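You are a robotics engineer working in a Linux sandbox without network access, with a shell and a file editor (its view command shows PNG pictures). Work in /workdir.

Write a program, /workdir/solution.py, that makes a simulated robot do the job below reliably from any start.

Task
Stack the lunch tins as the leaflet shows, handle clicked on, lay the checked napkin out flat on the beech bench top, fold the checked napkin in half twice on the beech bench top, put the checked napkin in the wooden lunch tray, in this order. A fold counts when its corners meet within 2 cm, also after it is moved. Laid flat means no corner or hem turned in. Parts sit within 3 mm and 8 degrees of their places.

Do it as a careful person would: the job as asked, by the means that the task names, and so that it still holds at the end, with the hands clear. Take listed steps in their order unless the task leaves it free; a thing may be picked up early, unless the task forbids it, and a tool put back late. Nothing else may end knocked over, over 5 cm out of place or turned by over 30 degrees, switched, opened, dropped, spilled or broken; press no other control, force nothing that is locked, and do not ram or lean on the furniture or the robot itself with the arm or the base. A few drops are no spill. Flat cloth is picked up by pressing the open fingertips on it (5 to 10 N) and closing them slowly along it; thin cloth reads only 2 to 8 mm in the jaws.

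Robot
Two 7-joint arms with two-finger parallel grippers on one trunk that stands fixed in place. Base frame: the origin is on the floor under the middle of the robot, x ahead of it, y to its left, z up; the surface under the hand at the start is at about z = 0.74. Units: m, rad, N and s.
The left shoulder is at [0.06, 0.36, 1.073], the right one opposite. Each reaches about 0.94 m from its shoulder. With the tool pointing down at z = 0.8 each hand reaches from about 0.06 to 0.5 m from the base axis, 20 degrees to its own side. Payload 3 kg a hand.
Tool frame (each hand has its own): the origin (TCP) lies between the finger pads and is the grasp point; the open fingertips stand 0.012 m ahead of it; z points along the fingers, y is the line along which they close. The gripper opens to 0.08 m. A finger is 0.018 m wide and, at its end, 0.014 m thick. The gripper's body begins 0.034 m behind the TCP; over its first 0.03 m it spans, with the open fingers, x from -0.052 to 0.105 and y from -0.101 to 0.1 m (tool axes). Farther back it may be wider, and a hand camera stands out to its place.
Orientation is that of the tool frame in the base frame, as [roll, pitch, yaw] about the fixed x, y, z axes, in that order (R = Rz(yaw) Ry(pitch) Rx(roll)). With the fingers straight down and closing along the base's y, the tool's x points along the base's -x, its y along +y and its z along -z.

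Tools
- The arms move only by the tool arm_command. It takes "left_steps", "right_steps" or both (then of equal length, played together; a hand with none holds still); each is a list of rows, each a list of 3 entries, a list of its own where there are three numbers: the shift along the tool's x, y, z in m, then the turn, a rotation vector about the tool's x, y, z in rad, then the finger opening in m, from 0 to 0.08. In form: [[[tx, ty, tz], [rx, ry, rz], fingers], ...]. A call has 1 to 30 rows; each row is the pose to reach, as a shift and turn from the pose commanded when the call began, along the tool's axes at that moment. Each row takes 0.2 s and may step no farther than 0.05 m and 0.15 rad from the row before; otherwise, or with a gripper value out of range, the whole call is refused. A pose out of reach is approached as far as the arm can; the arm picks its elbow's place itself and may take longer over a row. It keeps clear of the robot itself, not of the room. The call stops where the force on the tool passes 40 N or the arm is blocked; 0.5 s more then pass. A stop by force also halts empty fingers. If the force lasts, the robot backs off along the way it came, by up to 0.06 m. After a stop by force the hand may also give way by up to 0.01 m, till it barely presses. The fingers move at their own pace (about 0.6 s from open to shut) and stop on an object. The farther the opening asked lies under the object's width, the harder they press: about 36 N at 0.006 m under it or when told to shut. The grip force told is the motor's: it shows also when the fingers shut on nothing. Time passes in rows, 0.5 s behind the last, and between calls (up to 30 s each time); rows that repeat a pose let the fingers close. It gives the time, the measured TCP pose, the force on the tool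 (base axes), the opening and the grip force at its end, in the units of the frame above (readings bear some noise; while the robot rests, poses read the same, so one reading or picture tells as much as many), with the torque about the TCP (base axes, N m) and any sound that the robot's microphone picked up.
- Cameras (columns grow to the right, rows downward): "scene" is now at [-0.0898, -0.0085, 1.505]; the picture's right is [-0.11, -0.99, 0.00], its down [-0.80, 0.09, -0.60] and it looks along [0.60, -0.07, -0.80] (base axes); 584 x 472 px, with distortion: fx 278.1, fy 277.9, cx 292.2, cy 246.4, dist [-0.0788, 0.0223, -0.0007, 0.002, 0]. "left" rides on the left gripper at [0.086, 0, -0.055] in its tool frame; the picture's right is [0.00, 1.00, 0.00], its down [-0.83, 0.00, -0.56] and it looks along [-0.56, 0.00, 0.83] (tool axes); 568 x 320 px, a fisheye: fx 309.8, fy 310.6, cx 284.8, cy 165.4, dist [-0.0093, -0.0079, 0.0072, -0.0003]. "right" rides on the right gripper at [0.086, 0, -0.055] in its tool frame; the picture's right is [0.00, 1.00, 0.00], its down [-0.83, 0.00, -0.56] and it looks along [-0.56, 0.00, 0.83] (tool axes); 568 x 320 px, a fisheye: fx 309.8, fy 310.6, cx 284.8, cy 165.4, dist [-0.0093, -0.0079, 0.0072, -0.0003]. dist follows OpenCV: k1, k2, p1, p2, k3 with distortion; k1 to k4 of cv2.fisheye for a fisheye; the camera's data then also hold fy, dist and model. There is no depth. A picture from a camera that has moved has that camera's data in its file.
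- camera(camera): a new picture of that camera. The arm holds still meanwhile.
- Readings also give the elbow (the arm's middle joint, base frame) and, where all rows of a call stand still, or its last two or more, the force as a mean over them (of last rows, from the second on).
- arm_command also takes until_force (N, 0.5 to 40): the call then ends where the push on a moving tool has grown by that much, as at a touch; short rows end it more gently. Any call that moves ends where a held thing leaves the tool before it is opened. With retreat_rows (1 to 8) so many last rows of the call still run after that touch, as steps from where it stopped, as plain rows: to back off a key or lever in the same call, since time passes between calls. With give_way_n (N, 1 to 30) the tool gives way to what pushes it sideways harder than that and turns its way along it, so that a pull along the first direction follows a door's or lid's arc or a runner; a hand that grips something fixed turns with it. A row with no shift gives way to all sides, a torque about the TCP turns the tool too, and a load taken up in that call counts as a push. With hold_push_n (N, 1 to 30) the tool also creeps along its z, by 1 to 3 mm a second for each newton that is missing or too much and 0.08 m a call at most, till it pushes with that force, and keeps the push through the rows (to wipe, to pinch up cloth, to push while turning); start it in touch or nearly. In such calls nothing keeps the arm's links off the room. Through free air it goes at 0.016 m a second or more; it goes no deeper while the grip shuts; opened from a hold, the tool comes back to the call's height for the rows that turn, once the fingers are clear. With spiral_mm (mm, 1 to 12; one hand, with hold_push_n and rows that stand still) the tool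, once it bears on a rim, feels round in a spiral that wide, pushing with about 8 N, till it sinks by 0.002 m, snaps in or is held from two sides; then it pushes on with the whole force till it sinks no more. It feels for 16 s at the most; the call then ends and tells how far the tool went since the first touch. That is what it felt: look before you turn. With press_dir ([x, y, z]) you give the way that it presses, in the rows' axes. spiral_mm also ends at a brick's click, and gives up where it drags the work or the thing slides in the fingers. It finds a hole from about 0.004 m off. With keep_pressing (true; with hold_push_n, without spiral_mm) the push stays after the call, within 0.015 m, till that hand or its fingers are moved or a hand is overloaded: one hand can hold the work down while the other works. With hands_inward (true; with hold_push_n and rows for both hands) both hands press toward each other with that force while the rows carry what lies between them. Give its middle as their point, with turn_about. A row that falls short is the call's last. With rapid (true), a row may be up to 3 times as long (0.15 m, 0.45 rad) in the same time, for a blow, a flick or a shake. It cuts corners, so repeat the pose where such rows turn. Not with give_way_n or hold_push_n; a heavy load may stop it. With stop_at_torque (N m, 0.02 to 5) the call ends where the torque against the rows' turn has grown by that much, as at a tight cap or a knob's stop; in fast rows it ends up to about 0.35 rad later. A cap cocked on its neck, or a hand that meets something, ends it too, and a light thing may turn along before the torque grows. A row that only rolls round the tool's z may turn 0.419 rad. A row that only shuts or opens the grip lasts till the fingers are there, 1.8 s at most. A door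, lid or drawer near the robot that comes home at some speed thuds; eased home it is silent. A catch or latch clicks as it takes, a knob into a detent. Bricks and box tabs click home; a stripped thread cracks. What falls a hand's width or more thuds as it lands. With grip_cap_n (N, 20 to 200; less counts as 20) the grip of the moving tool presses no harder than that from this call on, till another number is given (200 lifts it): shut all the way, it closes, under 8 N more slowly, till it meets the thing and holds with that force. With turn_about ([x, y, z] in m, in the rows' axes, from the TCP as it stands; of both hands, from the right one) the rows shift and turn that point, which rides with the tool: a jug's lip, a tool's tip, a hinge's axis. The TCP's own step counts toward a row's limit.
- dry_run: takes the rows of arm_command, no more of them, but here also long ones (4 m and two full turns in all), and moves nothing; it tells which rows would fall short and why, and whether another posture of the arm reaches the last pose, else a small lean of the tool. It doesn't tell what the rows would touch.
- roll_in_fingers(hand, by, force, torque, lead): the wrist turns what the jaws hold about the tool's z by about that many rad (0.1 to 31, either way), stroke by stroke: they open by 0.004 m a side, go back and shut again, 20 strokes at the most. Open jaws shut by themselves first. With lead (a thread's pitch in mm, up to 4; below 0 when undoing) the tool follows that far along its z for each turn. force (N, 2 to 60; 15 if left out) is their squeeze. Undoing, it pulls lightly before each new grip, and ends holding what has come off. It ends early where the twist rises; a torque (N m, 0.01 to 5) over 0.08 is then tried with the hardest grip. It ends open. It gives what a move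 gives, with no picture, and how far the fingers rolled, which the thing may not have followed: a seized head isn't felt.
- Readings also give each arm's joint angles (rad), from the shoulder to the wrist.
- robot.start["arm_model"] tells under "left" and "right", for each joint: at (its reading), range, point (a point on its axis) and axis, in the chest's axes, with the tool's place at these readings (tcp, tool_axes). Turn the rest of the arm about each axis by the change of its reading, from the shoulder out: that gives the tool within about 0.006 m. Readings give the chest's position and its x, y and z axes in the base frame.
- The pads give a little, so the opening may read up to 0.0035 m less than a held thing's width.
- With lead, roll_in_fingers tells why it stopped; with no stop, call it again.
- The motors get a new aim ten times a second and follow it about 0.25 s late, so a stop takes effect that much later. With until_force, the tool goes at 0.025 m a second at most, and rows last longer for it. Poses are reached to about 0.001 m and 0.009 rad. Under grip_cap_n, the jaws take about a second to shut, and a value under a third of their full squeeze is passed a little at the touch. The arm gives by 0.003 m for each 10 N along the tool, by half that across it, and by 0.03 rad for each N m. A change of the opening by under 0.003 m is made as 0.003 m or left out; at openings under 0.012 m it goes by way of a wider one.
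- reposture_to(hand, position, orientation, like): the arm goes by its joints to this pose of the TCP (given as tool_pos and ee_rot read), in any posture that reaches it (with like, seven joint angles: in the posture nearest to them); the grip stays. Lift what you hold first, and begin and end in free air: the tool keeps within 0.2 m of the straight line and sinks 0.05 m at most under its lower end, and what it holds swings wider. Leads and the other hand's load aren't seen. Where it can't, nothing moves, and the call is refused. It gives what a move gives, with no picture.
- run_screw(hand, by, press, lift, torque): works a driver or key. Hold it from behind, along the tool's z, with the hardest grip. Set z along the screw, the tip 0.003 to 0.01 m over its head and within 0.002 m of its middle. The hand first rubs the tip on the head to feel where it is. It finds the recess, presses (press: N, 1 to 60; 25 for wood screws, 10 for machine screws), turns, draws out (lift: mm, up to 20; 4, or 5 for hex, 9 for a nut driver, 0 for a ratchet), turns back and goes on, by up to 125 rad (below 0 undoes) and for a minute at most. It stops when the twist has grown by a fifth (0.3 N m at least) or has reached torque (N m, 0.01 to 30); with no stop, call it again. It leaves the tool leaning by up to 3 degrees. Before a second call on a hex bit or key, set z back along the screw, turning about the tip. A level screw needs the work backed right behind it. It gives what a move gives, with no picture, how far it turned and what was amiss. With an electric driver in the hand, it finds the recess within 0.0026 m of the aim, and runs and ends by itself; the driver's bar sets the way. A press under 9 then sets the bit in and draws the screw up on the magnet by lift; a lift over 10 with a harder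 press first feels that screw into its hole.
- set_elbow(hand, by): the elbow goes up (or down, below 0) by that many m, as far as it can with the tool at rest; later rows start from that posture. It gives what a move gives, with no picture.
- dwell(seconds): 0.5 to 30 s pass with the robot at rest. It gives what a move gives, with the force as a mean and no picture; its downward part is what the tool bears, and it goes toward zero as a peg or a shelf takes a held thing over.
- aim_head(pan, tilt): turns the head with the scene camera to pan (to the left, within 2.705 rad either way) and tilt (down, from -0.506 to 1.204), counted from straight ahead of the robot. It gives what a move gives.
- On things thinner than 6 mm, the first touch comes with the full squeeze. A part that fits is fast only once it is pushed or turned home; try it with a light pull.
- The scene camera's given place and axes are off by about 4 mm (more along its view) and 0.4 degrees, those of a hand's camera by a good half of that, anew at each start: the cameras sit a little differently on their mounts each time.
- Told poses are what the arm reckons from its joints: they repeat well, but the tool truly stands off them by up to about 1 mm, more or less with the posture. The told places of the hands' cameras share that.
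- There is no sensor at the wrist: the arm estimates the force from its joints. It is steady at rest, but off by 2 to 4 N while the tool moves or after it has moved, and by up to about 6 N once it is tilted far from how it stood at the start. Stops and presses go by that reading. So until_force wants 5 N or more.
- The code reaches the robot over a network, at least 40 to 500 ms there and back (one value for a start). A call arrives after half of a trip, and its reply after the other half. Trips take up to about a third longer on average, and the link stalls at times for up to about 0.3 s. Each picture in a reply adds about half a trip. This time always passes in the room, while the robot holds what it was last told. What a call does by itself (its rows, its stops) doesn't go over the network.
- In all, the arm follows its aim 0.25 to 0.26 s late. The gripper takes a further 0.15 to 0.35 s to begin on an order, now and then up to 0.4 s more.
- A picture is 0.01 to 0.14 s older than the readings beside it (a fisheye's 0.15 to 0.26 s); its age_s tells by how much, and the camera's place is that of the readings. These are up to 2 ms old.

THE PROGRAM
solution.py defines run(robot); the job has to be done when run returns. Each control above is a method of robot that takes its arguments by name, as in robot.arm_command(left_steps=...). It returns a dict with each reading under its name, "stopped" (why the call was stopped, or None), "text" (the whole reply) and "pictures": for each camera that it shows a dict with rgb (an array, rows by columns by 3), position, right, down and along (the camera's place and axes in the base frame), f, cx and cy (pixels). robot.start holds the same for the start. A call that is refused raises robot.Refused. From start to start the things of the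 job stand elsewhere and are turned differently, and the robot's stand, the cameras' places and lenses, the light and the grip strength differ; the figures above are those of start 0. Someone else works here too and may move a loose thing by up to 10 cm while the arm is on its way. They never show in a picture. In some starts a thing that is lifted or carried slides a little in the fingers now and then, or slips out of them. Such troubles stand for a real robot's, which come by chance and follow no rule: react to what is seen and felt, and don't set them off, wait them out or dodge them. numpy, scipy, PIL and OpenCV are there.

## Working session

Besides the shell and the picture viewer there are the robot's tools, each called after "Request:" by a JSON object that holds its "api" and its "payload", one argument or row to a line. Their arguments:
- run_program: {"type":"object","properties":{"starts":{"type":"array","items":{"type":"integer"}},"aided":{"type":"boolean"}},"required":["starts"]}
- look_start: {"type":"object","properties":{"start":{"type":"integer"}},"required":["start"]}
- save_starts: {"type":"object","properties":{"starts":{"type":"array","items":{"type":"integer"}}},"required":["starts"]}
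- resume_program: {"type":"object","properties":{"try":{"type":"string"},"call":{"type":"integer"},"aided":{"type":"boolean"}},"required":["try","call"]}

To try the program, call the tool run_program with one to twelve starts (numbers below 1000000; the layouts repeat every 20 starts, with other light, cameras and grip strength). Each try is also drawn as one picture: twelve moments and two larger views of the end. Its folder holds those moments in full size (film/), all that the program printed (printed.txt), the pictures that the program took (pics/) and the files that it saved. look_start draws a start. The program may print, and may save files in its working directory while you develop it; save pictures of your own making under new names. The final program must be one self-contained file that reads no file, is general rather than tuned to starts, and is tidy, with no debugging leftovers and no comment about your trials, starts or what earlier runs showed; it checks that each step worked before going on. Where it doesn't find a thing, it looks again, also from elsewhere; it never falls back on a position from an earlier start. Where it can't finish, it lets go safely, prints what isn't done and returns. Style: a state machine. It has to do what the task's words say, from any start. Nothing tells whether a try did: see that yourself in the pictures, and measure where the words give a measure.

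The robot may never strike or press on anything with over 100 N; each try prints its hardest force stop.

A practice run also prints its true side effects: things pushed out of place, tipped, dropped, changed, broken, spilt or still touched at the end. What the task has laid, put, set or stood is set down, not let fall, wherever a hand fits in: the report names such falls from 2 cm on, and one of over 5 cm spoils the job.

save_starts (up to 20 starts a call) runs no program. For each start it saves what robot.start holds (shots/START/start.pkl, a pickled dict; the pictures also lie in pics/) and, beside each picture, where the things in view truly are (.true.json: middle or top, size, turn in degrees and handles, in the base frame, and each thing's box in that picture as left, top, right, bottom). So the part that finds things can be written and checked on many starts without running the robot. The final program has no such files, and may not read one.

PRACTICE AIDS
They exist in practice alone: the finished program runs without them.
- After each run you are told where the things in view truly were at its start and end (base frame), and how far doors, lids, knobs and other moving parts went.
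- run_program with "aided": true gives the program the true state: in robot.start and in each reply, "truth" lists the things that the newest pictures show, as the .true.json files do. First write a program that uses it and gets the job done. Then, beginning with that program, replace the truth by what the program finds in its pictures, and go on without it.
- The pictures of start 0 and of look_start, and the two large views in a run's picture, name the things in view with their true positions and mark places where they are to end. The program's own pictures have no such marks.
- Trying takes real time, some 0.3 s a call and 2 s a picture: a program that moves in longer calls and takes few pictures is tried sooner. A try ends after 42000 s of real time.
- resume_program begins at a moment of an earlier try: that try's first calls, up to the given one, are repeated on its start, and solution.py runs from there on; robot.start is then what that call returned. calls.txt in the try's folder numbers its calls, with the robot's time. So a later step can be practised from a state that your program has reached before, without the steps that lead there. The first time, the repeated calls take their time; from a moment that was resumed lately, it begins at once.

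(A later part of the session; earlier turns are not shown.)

```bash
cd /workdir; ls dev runs | head -100
```

```text
dev:
a.png
b.png
build.sh
dbg.py
ed.py
exp1.py
last.sh
layouts.py
lg.sh
lib0.py
m.py
mont.png
mont.py
old_p6_v1.py
old_p7_v2.py
old_p7_v3.py
old_p7_v4.py
old_p7_v4b.py
old_p7_v5.py
p1_core.py
p2_arms.py
p3_room.py
p4_partsee.py
p5_tins.py
p6_clothsee.py
p7_napkin.py
p8_tray.py
p9_job.py
t_bias.py
t_cl.py
t_crop.py
t_d.py
t_dims.py
t_far.py
t_find.py
t_fit.py
t_h2.py
t_h3.py
t_h4.py
t_h5.py
t_h6.py
t_h7.py
t_handle.py
t_heap.py
t_held.py
t_hem.py
t_inhand.py
t_leaf.py
t_lid2.py
t_mix.py
t_mock.py
t_moved.py
t_pair.py
t_plan.py
t_plan2.py
t_raw.py
t_room.py
t_seg.py
t_show.py
t_show2.py
t_smoke.py
t_sv.py
t_tray.py
t_z.py
tl.py
vis.py
x_29.py
x_30.py
x_33.py
x_34.py
x_35.py
x_36.py
x_37.py
x_40.py
x_all.py
x_cloth2.py
x_cloth3.py
x_f1.py
x_f2.py
x_f3.py
x_f4.py
x_f5.py
x_f6.py
x_k1.py
x_lib.py
x_nap.py
x_r1.py
x_room.py
x_survey.py
x_t1.py
x_t2.py

runs:
002_start1
003_start0
004_start0
005_start14
005_start17
005_start4
```

```bash
cd /workdir/dev; wc -l p*.py; cat p7_napkin.py
```

```text
   252 p1_core.py
   117 p2_arms.py
   124 p3_room.py
   220 p4_partsee.py
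   311 p5_tins.py
   180 p6_clothsee.py
   613 p7_napkin.py
    73 p8_tray.py
   117 p9_job.py
  2007 total


# ---------------------------------------------------------------- handling the napkin

ONE_LAYER = 0.0012
TWO_LAYERS = 0.00235
CLOSE_PITCH = 0.2
CLOSE_SPAN = 0.13
HALF = NAPKIN / 2
GATHER = 0.033
PACKET_GATHER = 0.037
PACKET_ROLL = 0.0018
RIDGE_OPENING = 0.045
RIDGE_SPAN = NAPKIN - 0.056
CROSS_SPAN = 0.142
WIPE = 0.016
LAP = 0.001
BACK_PITCH = -0.2


@dataclass(frozen=True)
class Lay:
    """A way to lay down cloth that hangs from both hands; side tells which way across their line they draw it."""
    middle: np.ndarray
    angle: float
    side: int
    span: float
    length: float
    pitch: float = 0.0
    extra: float = 0.05
    drop: float = 0.004
    floor: float = BENCH_Z
    twists: tuple = (0.0, 0.0)

    @property
    def way(self):
        return across(heading(self.angle)) * self.side

    @property
    def end(self):
        return self.middle + self.way * (self.length - GATHER) / 2

    def path(self):
        """How far behind its last place and how high the held edge is on its way down."""
        return ((self.length + self.extra, self.length + 0.027), (self.length - 0.02, self.length - 0.033),
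                (0.035, 0.022 + self.drop), (0, self.drop))

    def stations(self):
        """Poses of the hands from where the cloth hangs free to where it lies with its middle in place."""
        return [{hand: pose.within_reach(hand, min(0.08 + 2.5 * up, 0.6)) for hand, pose in pair(
            self.end - self.way * back, self.angle, self.span, self.floor + FINGERTIP + up, 0.0, self.pitch, self.twists).items()}
            for back, up in self.path()]

    def footprint(self, width):
        return rectangle(self.middle - self.way * self.extra / 2, self.angle, width, self.length + GATHER + self.extra)

    def corners(self, width, way):
        """The left and right corner of the laid cloth's edge that faces a way."""
        return edge_toward(rectangle(self.middle, self.angle, width, self.length + GATHER)[::6], way)


def edge_toward(quad, way):
    """The left and right corner of a four-sided figure's edge that faces a way."""
    ends = sorted(np.argsort(quad @ way)[2:], key=lambda k: -quad[k, 1])
    return [Corner(quad[k], unit(unit(quad[k - 1] - quad[k]) + unit(quad[k - 3] - quad[k])), np.pi / 2, 0) for k in ends]


class Napkin:
    """Lays the napkin out, folds it and puts it in the tray."""

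    def __init__(self, arms, room):
        self.arms, self.room = arms, room
        board_edge = room.board.rim()[:, 1].min()
        self.site = vec(max(0.565, room.near + 0.24), min(board_edge - 0.25, room.right + 0.52))
        self.last_seen = self.site
        self.rest = Pose(vec(0.45, self.site[1] + 0.45, 1.1), -0.5)
        self.trail_start = vec(max(0.42, room.near + 0.11), self.site[1] + 0.17)
        self.trail_way = unit(self.site + (0.08, -0.33) - self.trail_start)
        self.to_fold = self.quad = None
        self.berth = self.plan_berth()

    # ------------------------------------------------------------ looking

    def glance(self, hand, at, half, cell=0.0012):
        return Cloth(Plan(self.arms.look(hand), at, half, self.room.level(at) + 0.002, cell))

    def look(self, at=None, distance=0.58):
        """The whole napkin from above; if it is cut off or missing, from other places too."""
        places = [self.last_seen if at is None else at, self.site, self.room.tray.centre, self.site + (-0.15, 0.15),
                  self.site + (0.15, 0.0)]
        cloth = None
        for attempt in range(7):
            place = places.pop(0)
            views = (viewpoint(vec(place + (0.04 * distance, 0), BENCH_Z), distance, 0.0, slant)
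                     for slant in (0.1, 0.2, 0.0, 0.3, 0.4, -0.1, 0.5))
            view, _ = best(views, lambda pose: pose.reach("right"), 0.01)
            self.arms.travel({"right": view, "left": self.rest}, self.room, leeway=0.2)
            cloth = self.glance("right", place, 0.55 * distance, distance / 400)
            if cloth.area and (not cloth.cut.any() or attempt >= 2):
                self.last_seen = cloth.middle
                return cloth
            if cloth.area:
                places.insert(0, cloth.middle + (0.02 * attempt, 0))
            distance = min(distance * 1.25, 0.62)
            if not places:
                break
        raise Trouble("the napkin is not to be seen")

    def close_look(self, hand, corner):
        """A corner as the hand that hovers over it sees it, and the cloth round it."""
        cloth = self.glance(hand, corner.tip, 0.12, 0.0008)
        near = [k for k in cloth.corners if dist(k.tip, corner.tip) < 0.03]
        return min(near, key=lambda k: dist(k.tip, corner.tip), default=corner), cloth

    # ------------------------------------------------------------ taking and laying

    def holds(self, hand, least=ONE_LAYER):
        return self.arms.pose[hand].opening == 0 and least < self.arms.width(hand) < 0.03

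    def press(self, grips, inward=None, force=8):
        """Set the open fingertips on the cloth and shut them; with inward, the inner finger stays put."""
        arms = self.arms
        arms.follow({hand: [grip.shifted(z=0.011), grip] for hand, grip in grips.items()}, ease=3)
        rows = {hand: [grip] * 5 + [grip.but(opening=0.0)] for hand, grip in grips.items()}
        if inward is not None:
            shares = 0.2, 0.4, 0.6, 0.8, 1, 1, 1, 1, 1
            rows = {hand: [grip] * 4 + [grip.but(opening=grip.opening * (1 - shut)).shifted(*inward * grip.opening * moved / 2)
                                        for shut, moved in zip(shares, (0, *shares))] for hand, grip in grips.items()}
        arms.play(rows, hold_push_n=force, grip_cap_n=25)
        if max(arms.width(hand) for hand in grips) > 0.005:
            arms.play({hand: [arms.pose[hand].but(opening=0.0)] * 3 for hand in grips}, hold_push_n=force)

    def hover(self, grips):
        """Bring the open hands just over their grips; gives these at the height where the fingertips touch."""
        grips = {hand: grip.at_height(self.room.level(grip.point[:2]) + FINGERTIP + 0.0015 + 0.009 * np.hypot(*grip.lean))
                 for hand, grip in grips.items()}
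        self.arms.travel({hand: grip.shifted(z=0.085) for hand, grip in grips.items()}, self.room)
        self.arms.follow({hand: [grip.shifted(z=0.03)] for hand, grip in grips.items()})
        return grips

    def lift_off(self, hands):
        """Lift the shut hands a little; tells whether they all hold cloth."""
        arms = self.arms
        arms.play(arms.rows({hand: [arms.pose[hand].but(opening=0.0).shifted(z=z) for z in (0.015, 0.04)] for hand in hands}, 0.13))
        return all(self.holds(hand) for hand in hands)

    def pinch(self, grips, inward=None, force=8):
        """Take cloth off the bench and lift it a little; across an edge, one hand shuts after the other."""
        grips = self.hover(grips)
        if inward is None or len(grips) == 1:
            self.press(grips, inward, force)
        else:
            self.press({"right": grips["right"]}, inward, force)
            slack = unit(grips["left"].point - grips["right"].point)[:2] * 0.004
            self.arms.play({"right": [self.arms.pose["right"].but(opening=0.0).shifted(*slack, 0.007)]})
            self.press({"left": grips["left"]}, inward, force)
        return self.lift_off(list(grips))

    def hem_grip(self, hand, spot, inward, yaw, gather=GATHER, thickness=0.0012):
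        """A grip across an edge: one finger just outside it on the bench, the other on the cloth."""
        opening = gather + 0.011
        roll = -thickness / (opening + 0.009) * across(inward)
        return Pose(vec(spot + inward * (gather - opening / 2), self.room.level(spot) + FINGERTIP),
                    nearest_angle(yaw, -SIDE[hand] * 1.2, 2 * np.pi), opening, roll)

    def tip_grip(self, hand, corner, side, upper=False):
        """A grip across one hem of a corner and the way it closes; for the upper layer alone, a leaned one beside it."""
        hem = corner.hem(side)
        inward = -side * across(hem)
        grip = self.hem_grip(hand, corner.tip + hem * 0.016, inward, bearing(hem))
        if upper:
            return Pose(grip.point + vec(hem * 0.006 + inward * 0.023, 0), grip.yaw, 0.036).pitched(CLOSE_PITCH), None
        return grip, inward

    def take_one_layer(self, hand, grip, inward):
        if self.pinch({hand: grip}, inward) and (inward is None or not self.holds(hand, TWO_LAYERS)):
            return True
        self.put_back([hand])
        return False

    def edge_grips(self, left, right, cloths=None):
        """Grips of both hands across the edge between two corners, the way they close, and the side the edge faces."""
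        edge, length = unit(right.tip - left.tip), dist(right.tip, left.tip)
        side = np.sign(across(edge) @ (left.inward + right.inward))
        inward = across(edge) * side
        span, pitch, *fold = (length - 0.032, 0.0) if length > 0.25 else (CLOSE_SPAN, CLOSE_PITCH, PACKET_GATHER, PACKET_ROLL)
        grips = {}
        for hand, pose in pair((left.tip + right.tip) / 2, bearing(-edge), span, 0).items():
            spot = cloths[hand].edge_at(pose.point[:2], inward) if cloths else None
            grips[hand] = self.hem_grip(hand, pose.point[:2] if spot is None else spot, inward, pose.yaw, *fold).pitched(pitch)
        return grips, inward, side

    def take_edge(self, left, right, least=ONE_LAYER):
        """Both hands take an edge after a close look at its ends; gives the side it faces, or 0 if they missed."""
        grips = self.edge_grips(left, right)[0]
        apart = 0.05 * (dist(left.tip, right.tip) < 0.25)
        self.arms.travel({hand: grip.shifted(*-apart * heading(grip.yaw), 0.12) for hand, grip in grips.items()}, self.room)
        corners, cloths = zip(self.close_look("left", left), self.close_look("right", right))
        grips, inward, side = self.edge_grips(*corners, dict(zip(HANDS, cloths)))
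        if self.pinch(grips, inward) and all(self.holds(hand, least) for hand in HANDS):
            return side
        self.put_back(HANDS)
        return 0

    def corner_grip(self, hand, corner, depth, opening):
        spot = corner.tip + corner.inward * depth
        return Pose(vec(spot, self.room.level(spot) + FINGERTIP), easy_yaw(hand, bearing(corner.inward)), opening)

    def release(self, hands, outward=(0.0, 0.0)):
        """Open the hands, with the inner fingers staying put, and lift them."""
        arms = self.arms
        start = {hand: arms.pose[hand] for hand in hands}
        arms.play({hand: [pose.but(opening=0.034).shifted(*np.multiply(outward, by)) for by in (0, 0.008, 0.015)]
                   for hand, pose in start.items()})
        arms.follow({hand: [arms.pose[hand].shifted(z=z) for z in (0.03, 0.09)] for hand in hands}, leeway=0.2)

    def put_back(self, hands):
        """Set down what was only just lifted."""
        self.arms.follow({hand: [self.arms.pose[hand].shifted(z=-0.025)] for hand in hands}, ease=2)
        self.release(hands)

    def let_go(self):
        """After trouble: lower what is still held onto the free bench and open the hands."""
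        arms = self.arms
        arms.pose = {hand: arms.measured(hand) for hand in HANDS}
        holding = [hand for hand in HANDS if self.holds(hand)]
        for hand in HANDS:
            if hand not in holding:
                pose = arms.pose[hand].but(opening=0.04)
                aside = Pose(vec(0.45, self.site[1] + 0.45 * SIDE[hand], 1.1), -0.5 * SIDE[hand])
                arms.go(hand, pose, pose.at_height(max(pose.point[2], 1.0)), aside, leeway=1)
        if holding:
            shift = self.site - np.mean([arms.pose[hand].point[:2] for hand in holding], 0)
            high = {hand: arms.pose[hand].at_height(max(arms.pose[hand].point[2], 1.0)) for hand in holding}
            low = {hand: pose.shifted(*shift) for hand, pose in high.items()}
            arms.follow({hand: [high[hand], low[hand], low[hand].at_height(0.8)] for hand in holding}, leeway=1)
            self.release(holding)
        self.last_seen = self.site

    def ease(self, lay):
        stations = lay.stations()
        between = {hand: stations[2][hand].toward(stations[1][hand], 0.15) for hand in HANDS}
        return min(self.room.ease(poses) for poses in stations + [between]) + 0.005

    def plan_lay(self, wishes, width, leeway=0.3, step=0.02, then=lambda lay: 1):
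        """The lay nearest to a wished one that suits both arms and what follows, with the cloth on the free bench."""
        def margin(lay):
            gap = self.room.floor_gap(lay.footprint(width))
            for test in (then, self.ease):
                gap = gap - 0.02 if gap < -0.02 else min(gap, test(lay))
            return gap

        changes = product(np.arange(-4, 5) * step, np.arange(-4, 5) * step, np.arange(-2, 3) * leeway / 2)
        changes = sorted(changes, key=lambda c: np.hypot(c[0], c[1]) + 0.15 * abs(c[2]))
        lay, ease = best((replace(wish, middle=wish.middle + (x, y), angle=wish.angle + twist)
                          for x, y, twist in changes for wish in wishes), margin)
        log('  plan', lay.middle, np.degrees(lay.angle), lay.side, ease)
        return lay

    def hoist(self, lay):
        """Lift the cloth in both hands till it hangs, and bring it to where the lay begins."""
        arms = self.arms
        first = lay.stations()[0]
        left, right = (arms.pose[hand].point for hand in HANDS)
        middle, span = (left + right) / 2, dist(left, right)
        angle = nearest_angle(bearing(left - right), np.pi / 2, 2 * np.pi)
        twists = vec(arms.pose["left"].yaw + np.pi, arms.pose["right"].yaw) - angle
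        goal = (first["left"].point + first["right"].point) / 2
        top = max(goal[2], middle[2])
        route = [{hand: arms.pose[hand].at_height(middle[2] + min(0.14, top - middle[2])) for hand in HANDS}]
        for share in (0.25, 0.5, 0.75):
            z = min(top, route[0]["left"].point[2] + 0.5 * share)
            poses = pair(middle[:2] + (goal - middle)[:2] * share, angle + (lay.angle - angle) * share,
                         span + (lay.span - span) * share, z, 0.0, lay.pitch, twists + (lay.twists - twists) * share)
            route.append({hand: pose.within_reach(hand, 0.4) for hand, pose in poses.items()})
        self.draw(route + [first])

    def draw(self, stations, **options):
        self.arms.follow({hand: [poses[hand] for poses in stations] for hand in HANDS}, leeway=0.03, **options)
        if not all(self.holds(hand) for hand in HANDS):
            raise Trouble("the napkin slipped")

    def lay(self, lay, hands=HANDS):
        """Let the cloth hang, draw it down onto its place, and open the hands."""
        self.hoist(lay)
        self.draw(lay.stations()[1:], ease=3)
< truncated lines 297-342 >
..."
        self.arms.travel({"left": self.rest}, self.room, leeway=0.2)
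        self.trail(twist, (0.42, 0.05))
        self.release(["right"])
        cloth = self.look(self.trail_start + self.trail_way * 0.25, 0.5)
        end = (cloth.outline @ self.trail_way).min()
        return sorted((k for k in cloth.corners if k.tip @ self.trail_way < end + 0.04), key=lambda k: -k.grade)

    def take_far_end(self, least):
        """The left hand takes the trailing corner if that is far enough from the right one; gives its twist, or None."""
        way, held = self.trail_way, self.arms.pose["right"]
        near = self.trail_start + way * 0.14
        view = viewpoint(vec(near, BENCH_Z), 0.34, bearing(way), 0.45).within_reach("left")
        for attempt in range(3):
            self.arms.travel({"left": view}, self.room, leeway=0.1)
            cloth = self.glance("left", near, 0.24)
            if not len(cloth.outline):
                break
            tip = cloth.outline[np.argmin(cloth.outline @ way)]
            ends = [k for k in cloth.corners if (k.tip - tip) @ way < 0.025 and k.inward @ way > 0.5]
            end = max(ends, key=lambda k: k.grade, default=Corner(tip, way, np.pi / 2, 0))
            scoop = self.corner_grip("left", end, 0.03 + 0.003 * attempt, 0.065)
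            grips = [(*self.tip_grip("left", end, side), side * np.pi / 4)
                     for side in cloth.sides(end) if end.grade > 0.5 and not attempt] + [(scoop, None, 0.0)]
            (grip, inward, twist), ease = best(grips, lambda entry: self.room.ease({"left": entry[0], "right": held}), 0)
            log('  span', dist(scoop.point, held.point), end.grade, twist)
            if dist(scoop.point, held.point) < least or ease < -0.01:
                break
            if self.pinch({"left": grip}, inward):
                return twist
            self.release(["left"])
        return None

    def take_diagonal(self, cloth):
        """Get opposite corners into the hands; gives the twists of both."""
        corners = sorted(cloth.corners, key=lambda k: 1.5 * k.tip[1] - k.grade)
        for least in (0.355, 0.355, 0.345, 0.3):
            twist = self.take_first_corner(corners)
            self.draw_out(twist)
            left_twist = self.take_far_end(least)
            if left_twist is not None:
                return left_twist, twist
            corners = self.leave_on_trail(twist)
        raise Trouble("no opposite corners were caught")

    def take_apex(self, lay):
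        """The left hand takes the upper point of the triangle; gives the side to which its hem faces."""
        near = lay.middle - lay.way * 0.1
        held = self.arms.pose["right"]
        view = viewpoint(vec(near, BENCH_Z), 0.3, bearing(held.point[:2] - near), 0.55).within_reach("left")
        for upper in (False, True, False, True):
            self.arms.travel({"left": view}, self.room, leeway=0.1)
            corners = self.glance("left", near, 0.2).corners
            if not corners:
                break
            apex = max(corners, key=lambda k: 0.05 * k.grade - k.tip @ lay.way)
            side = max((-1, 1), key=lambda s: apex.hem(s) @ (held.point[:2] - apex.tip))
            grip, inward = self.tip_grip("left", apex, side, upper)
            grip, ease = best([grip, grip.pitched(0.1 if upper else CLOSE_PITCH)],
                              lambda g: self.room.ease({"left": g, "right": held}))
            if ease < -0.01:
                break
            if self.take_one_layer("left", grip, inward):
                return -side
        raise Trouble("no second corner was caught")

    def open_up(self, cloth):
        """From a heap by way of a triangle to two neighbouring corners."""
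        twists = self.take_diagonal(cloth)
        span = min(self.span() + 0.01, 0.435)
        wish = Lay(self.site + (0.006, 0), np.radians(80), -1, span, 0.235, CLOSE_PITCH, drop=0.031, twists=twists)
        lay = self.plan_lay([wish], span - 0.05, 0.1)
        self.lay(lay, ["left"])
        side = self.take_apex(lay)
        self.spread(side, 0.31, twists[1] - side * np.pi / 4 if twists[1] else 0.0)

    def lay_again(self, cloth):
        """Lay the napkin anew from its neatest hem; tells whether one was within reach."""
        def margin(ends):
            grips = self.edge_grips(*ends)[0]
            left, right = (grips[hand].point[:2] for hand in HANDS)
            return min(self.room.ease(grips), left[1] - right[1] + 0.1, self.room.floor_gap(np.array([left, right])) - 0.02)

        for hem in cloth.hems():
            ends, ease = best((hem, hem[::-1]), margin, 1)
            if ease > -0.008:
                side = self.take_edge(*ends)
                if side:
                    self.spread(side, 0.316)
                return True
        return False

    def flatten(self):
        relays = 0
        for _ in range(9):
            cloth = self.look()
            match, lack = cloth.flatness()
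            log('flat?', cloth.area / NAPKIN ** 2, match, lack, len(cloth.hems()))
            if match > 0.5 and lack < 0.014 + 0.0015 * relays and cloth.area > 0.95 * NAPKIN ** 2:
                return cloth
            if cloth.area > 0.62 * NAPKIN ** 2 and relays < 4 and self.lay_again(cloth):
                relays += 1
            else:
                relays = 0
                self.open_up(cloth)
        raise Trouble("the napkin does not lie flat")

    # ------------------------------------------------------------ folding

    def on_border(self, cloth, grips):
        """The grips moved, after a close look, onto the nearest border between the checks, and what the hands see."""
        along = unit(grips["left"].point - grips["right"].point)[:2]
        way = across(along)
        self.arms.travel({hand: grip.shifted(*SIDE[hand] * along * 0.01, 0.1) for hand, grip in grips.items()}, self.room)
        spots = {hand: grip.point[:2] - SIDE[hand] * along * 0.025 for hand, grip in grips.items()}
        border = nearest_angle(0, np.angle(sum(np.exp(1j * cloth.phase(spot, way)) for spot in spots.values())))
        close = {hand: self.glance(hand, grips[hand].point[:2], 0.09, 0.0008) for hand in HANDS}
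        beyond = {hand: nearest_angle(close[hand].phase(spots[hand], way) - border, 0, 2 * np.pi) for hand in HANDS}
        log('  border', [(round(nearest_angle(cloth.phase(spots[h], way) - border, 0, 2 * np.pi) / np.pi * CHECK * 1000), round(beyond[h] / np.pi * CHECK * 1000)) for h in HANDS])
        return {hand: grips[hand].shifted(*-way * CHECK * beyond[hand] / np.pi) for hand in HANDS}, close

    def fold_once(self, cloth):
        """Pinch a ridge along the middle, lift it so that the halves hang together, and lay them down."""
        def ridge(quad):
            depths = np.array([0.03, NAPKIN - 0.03]) / NAPKIN
            a, b = (cloth.halfway(*(quad[:2] + (quad[:1:-1] - quad[:2]) * depth)) for depth in depths)
            a, b = (crossing((a, unit(b - a)), fit_line(hem)) for hem in (quad[:2], quad[2:]))
            return pair((a + b) / 2, nearest_angle(bearing(b - a), np.pi / 2), dist(a, b) - 0.05, BENCH_Z + FINGERTIP, RIDGE_OPENING)

        def next_grips(lay):
            return self.room.ease(self.crosswise(lay.middle - lay.way * HALF / 2, lay.way))

        ridges = sorted((ridge(np.roll(cloth.quad(), k, 0)) for k in (0, 1)), key=lambda grips: -np.sin(grips["right"].yaw))
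        wishes = [Lay(self.site, np.radians(angle), side, RIDGE_SPAN, 0.155, extra=0.07) for angle in (150, 30) for side in (1, -1)]
        lay = self.plan_lay(wishes, NAPKIN, 0.2, then=next_grips)
        if not self.pinch(self.on_border(cloth, best(ridges, self.room.ease, 0)[0])[0], force=10):
            self.put_back(HANDS)
            raise Trouble("the napkin's middle was not caught")
        self.lay(lay)
        self.to_fold = lay.way
        return self.folded(NAPKIN, HALF)

    def folded(self, length, width):
        """The folded napkin from above; it has to be neat and of that size."""
        cloth = self.look(distance=0.22 + 0.75 * length)
        quad = cloth.quad()
        if quad is not None:
            if dist(quad[0], quad[1]) < dist(quad[1], quad[2]):
                quad = np.roll(quad, 1, 0)
            excess = np.linalg.norm(quad - np.roll(quad, -1, 0), axis=1) - (length, width, length, width)
            log('folded', np.int32(excess * 1000), cloth.area / (length * width))
            if abs(excess).max() < 0.022 and abs(cloth.area / (length * width) - 1) < 0.09:
                self.quad = quad
                return cloth
        raise Trouble("the fold is not neat")

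    @staticmethod
    def crosswise(hem, to_spine):
        """Grips across the once folded napkin, from a point of its open edge."""
        angle = nearest_angle(bearing(to_spine), np.pi / 2)
        return pair(hem + to_spine * (0.015 + CROSS_SPAN / 2), angle, CROSS_SPAN, BENCH_Z + FINGERTIP, RIDGE_OPENING, CLOSE_PITCH)

    def plan_packet(self):
        """Where to lay the twice folded napkin, so that it can be taken by its last fold with the tray alongside."""
        later = replace(self.room, tray=self.berth)

        def beside_tray(lay):
            grips = self.edge_grips(*lay.corners(HALF, lay.way))[0]
            return min(self.berth.gap(rectangle(lay.middle, lay.angle, HALF, HALF)).min() - 0.005, later.ease(grips))

        wish = Lay(self.site + (-0.02, 0.08), np.pi / 2, -1, CROSS_SPAN, 0.153, CLOSE_PITCH, 0.1)
        return self.plan_lay([wish], HALF, 0.5, 0.025, beside_tray)

    def span(self):
        return dist(*(self.arms.pose[hand].point for hand in HANDS))

    def lay_packet(self, lay):
        """Lay down the twice folded napkin that hangs by its last fold."""
        self.lay(lay)
        self.to_fold = lay.way
        self.part_hands()
        self.folded(HALF, HALF)

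    def take_lower_layer(self, hand, hem, yaw):
        """Wipe the upper layer back with the fingertips' inner edges, rock onto their outer ones, and shut them there."""
        def stance(depth, pitch, up=0.0):
            pose = Pose(np.zeros(3), yaw, RIDGE_OPENING).pitched(pitch)
            return pose.but(point=vec(hem + heading(yaw) * depth, BENCH_Z + 0.0015 + 0.009 * abs(pitch) + up) - FINGERTIP * pose.axes[:, 2])

        def play(poses):
            sunk = arms.pose[hand].point - poses[0].point
            arms.play({hand: [pose.shifted(*sunk) for pose in poses[1:]]}, hold_push_n=8, grip_cap_n=25)
            return arms.measured(hand).point[2]

        arms = self.arms
        first = stance(LAP, BACK_PITCH)
        arms.go(hand, first.shifted(z=0.03), first.shifted(z=0.011), first, ease=3)
        wipe = [stance(LAP + WIPE * share, BACK_PITCH) for share in (0, 0, 0, 0, 0, 0, 0.25, 0.5, 0.75, 1, 1)]
        before = play(wipe)
        self.spy(hand)
        rock = [stance(LAP + WIPE, pitch) for pitch in np.linspace(BACK_PITCH, CLOSE_PITCH, 5)]
        after = play(rock + rock[-1:] * 3)
        self.spy(hand)
        play([rock[-1], rock[-1].but(opening=0.0)])
        log('  walk z %.2f %.2f d %.2f jaws %.1f' % (before * 1000 - 740, after * 1000 - 740, (after - before) * 1000, arms.width(hand) * 1000))
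        return self.holds(hand)

    def spy(self, hand):
        self.arms.look(hand)

    def take_strip(self, cloth):
        """Pinch a ridge across the once folded napkin, first at its open edge; tells whether both layers are held."""
        spine, hem = sorted((self.quad[:2], self.quad[:1:-1]), key=lambda edge: -edge.mean(0) @ self.to_fold)
        to_spine = across(unit(spine[1] - spine[0]))
        to_spine *= np.sign(to_spine @ self.to_fold)
        middle = crossing((cloth.halfway(*(0.8 * spine + 0.2 * hem)), to_spine), fit_line(hem))
        grips, close = self.on_border(cloth, self.crosswise(middle, to_spine))
        first, second = sorted(HANDS, key=lambda hand: grips[hand].point[:2] @ to_spine)
        middle = grips[first].point[:2] - to_spine * 0.015
        edges = [close[first].edge_at(middle + across(to_spine) * aside, to_spine) for aside in (-0.03, 0, 0.03)]
        depths = [(edge - middle) @ to_spine for edge in edges if edge is not None] or [0.0]
        log('  hem', first, np.round(np.array(depths) * 1000))
        arms = self.arms
        grip = grips[second].shifted(*to_spine * np.mean(depths))
        arms.go(second, arms.pose[second].shifted(*to_spine * 0.05))
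        if not self.take_lower_layer(first, middle + to_spine * np.mean(depths), grips[first].yaw):
            self.release([first])
            self.part_hands()
            return False
        arms.play({first: [arms.pose[first].shifted(z=0.007)]})
        self.press(self.hover({second: grip}), force=10)
        if self.lift_off(HANDS):
            return True
        self.put_back(HANDS)
        raise Trouble("the napkin's middle was not caught")

    def fold_twice(self, cloth):
        """The same as the first fold, across the middle of the strip."""
        lay = self.plan_packet()
        for _ in range(3):
            if self.take_strip(cloth):
                return self.lay_packet(lay)
            cloth = self.folded(NAPKIN, HALF)
        raise Trouble("the napkin's lower layer was not caught")

    def part_hands(self):
        apart = unit(self.arms.pose["left"].point - self.arms.pose["right"].point)[:2] * 0.04
        raised = {hand: self.arms.pose[hand].shifted(z=0.1) for hand in HANDS}
        self.arms.follow({hand: [pose, pose.shifted(*SIDE[hand] * apart, 0.02)] for hand, pose in raised.items()}, leeway=0.2)

    # ------------------------------------------------------------ into the tray

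    @staticmethod
    def tray_lay(tray):
        """A lay that draws the napkin's lower end in over the rim."""
        return Lay(tray.centre, tray.yaw + np.pi / 2, -1, CLOSE_SPAN, 0.14, CLOSE_PITCH, 0.09, floor=TRAY_FLOOR + 0.002)

    def plan_berth(self):
        """The place farthest to the right where both hands reach into the tray."""
        def margin(tray):
            gap = self.room.floor_gap(tray.rim(), tray=False) + 0.012
            return gap - 0.02 if gap < 0 else min(gap, self.ease(self.tray_lay(tray)))

        places = product(np.arange(-0.4, -0.2, 0.015), np.arange(0.44, 0.57, 0.015), (0.0, 0.2))
        berth, ease = best((Square(vec(x, y), yaw, TRAY_HALF) for y, x, yaw in places), margin, 0.01)
        log('  berth', berth.centre, berth.yaw, ease)
        return berth

    def put_in_tray(self):
        self.last_seen = self.quad.mean(0)
        for _ in range(3):
            self.folded(HALF, HALF)
            if self.take_edge(*edge_toward(self.quad, self.to_fold), TWO_LAYERS):
                return self.lay_packet(self.tray_lay(self.room.tray))
            self.part_hands()
        raise Trouble("the folded napkin was not caught")

    def check_in_tray(self):
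        self.last_seen = self.room.tray.centre
        self.folded(HALF, HALF)
        if self.room.tray.gap(self.quad).max() > 0:
            raise Trouble("the napkin is not inside the tray")
```

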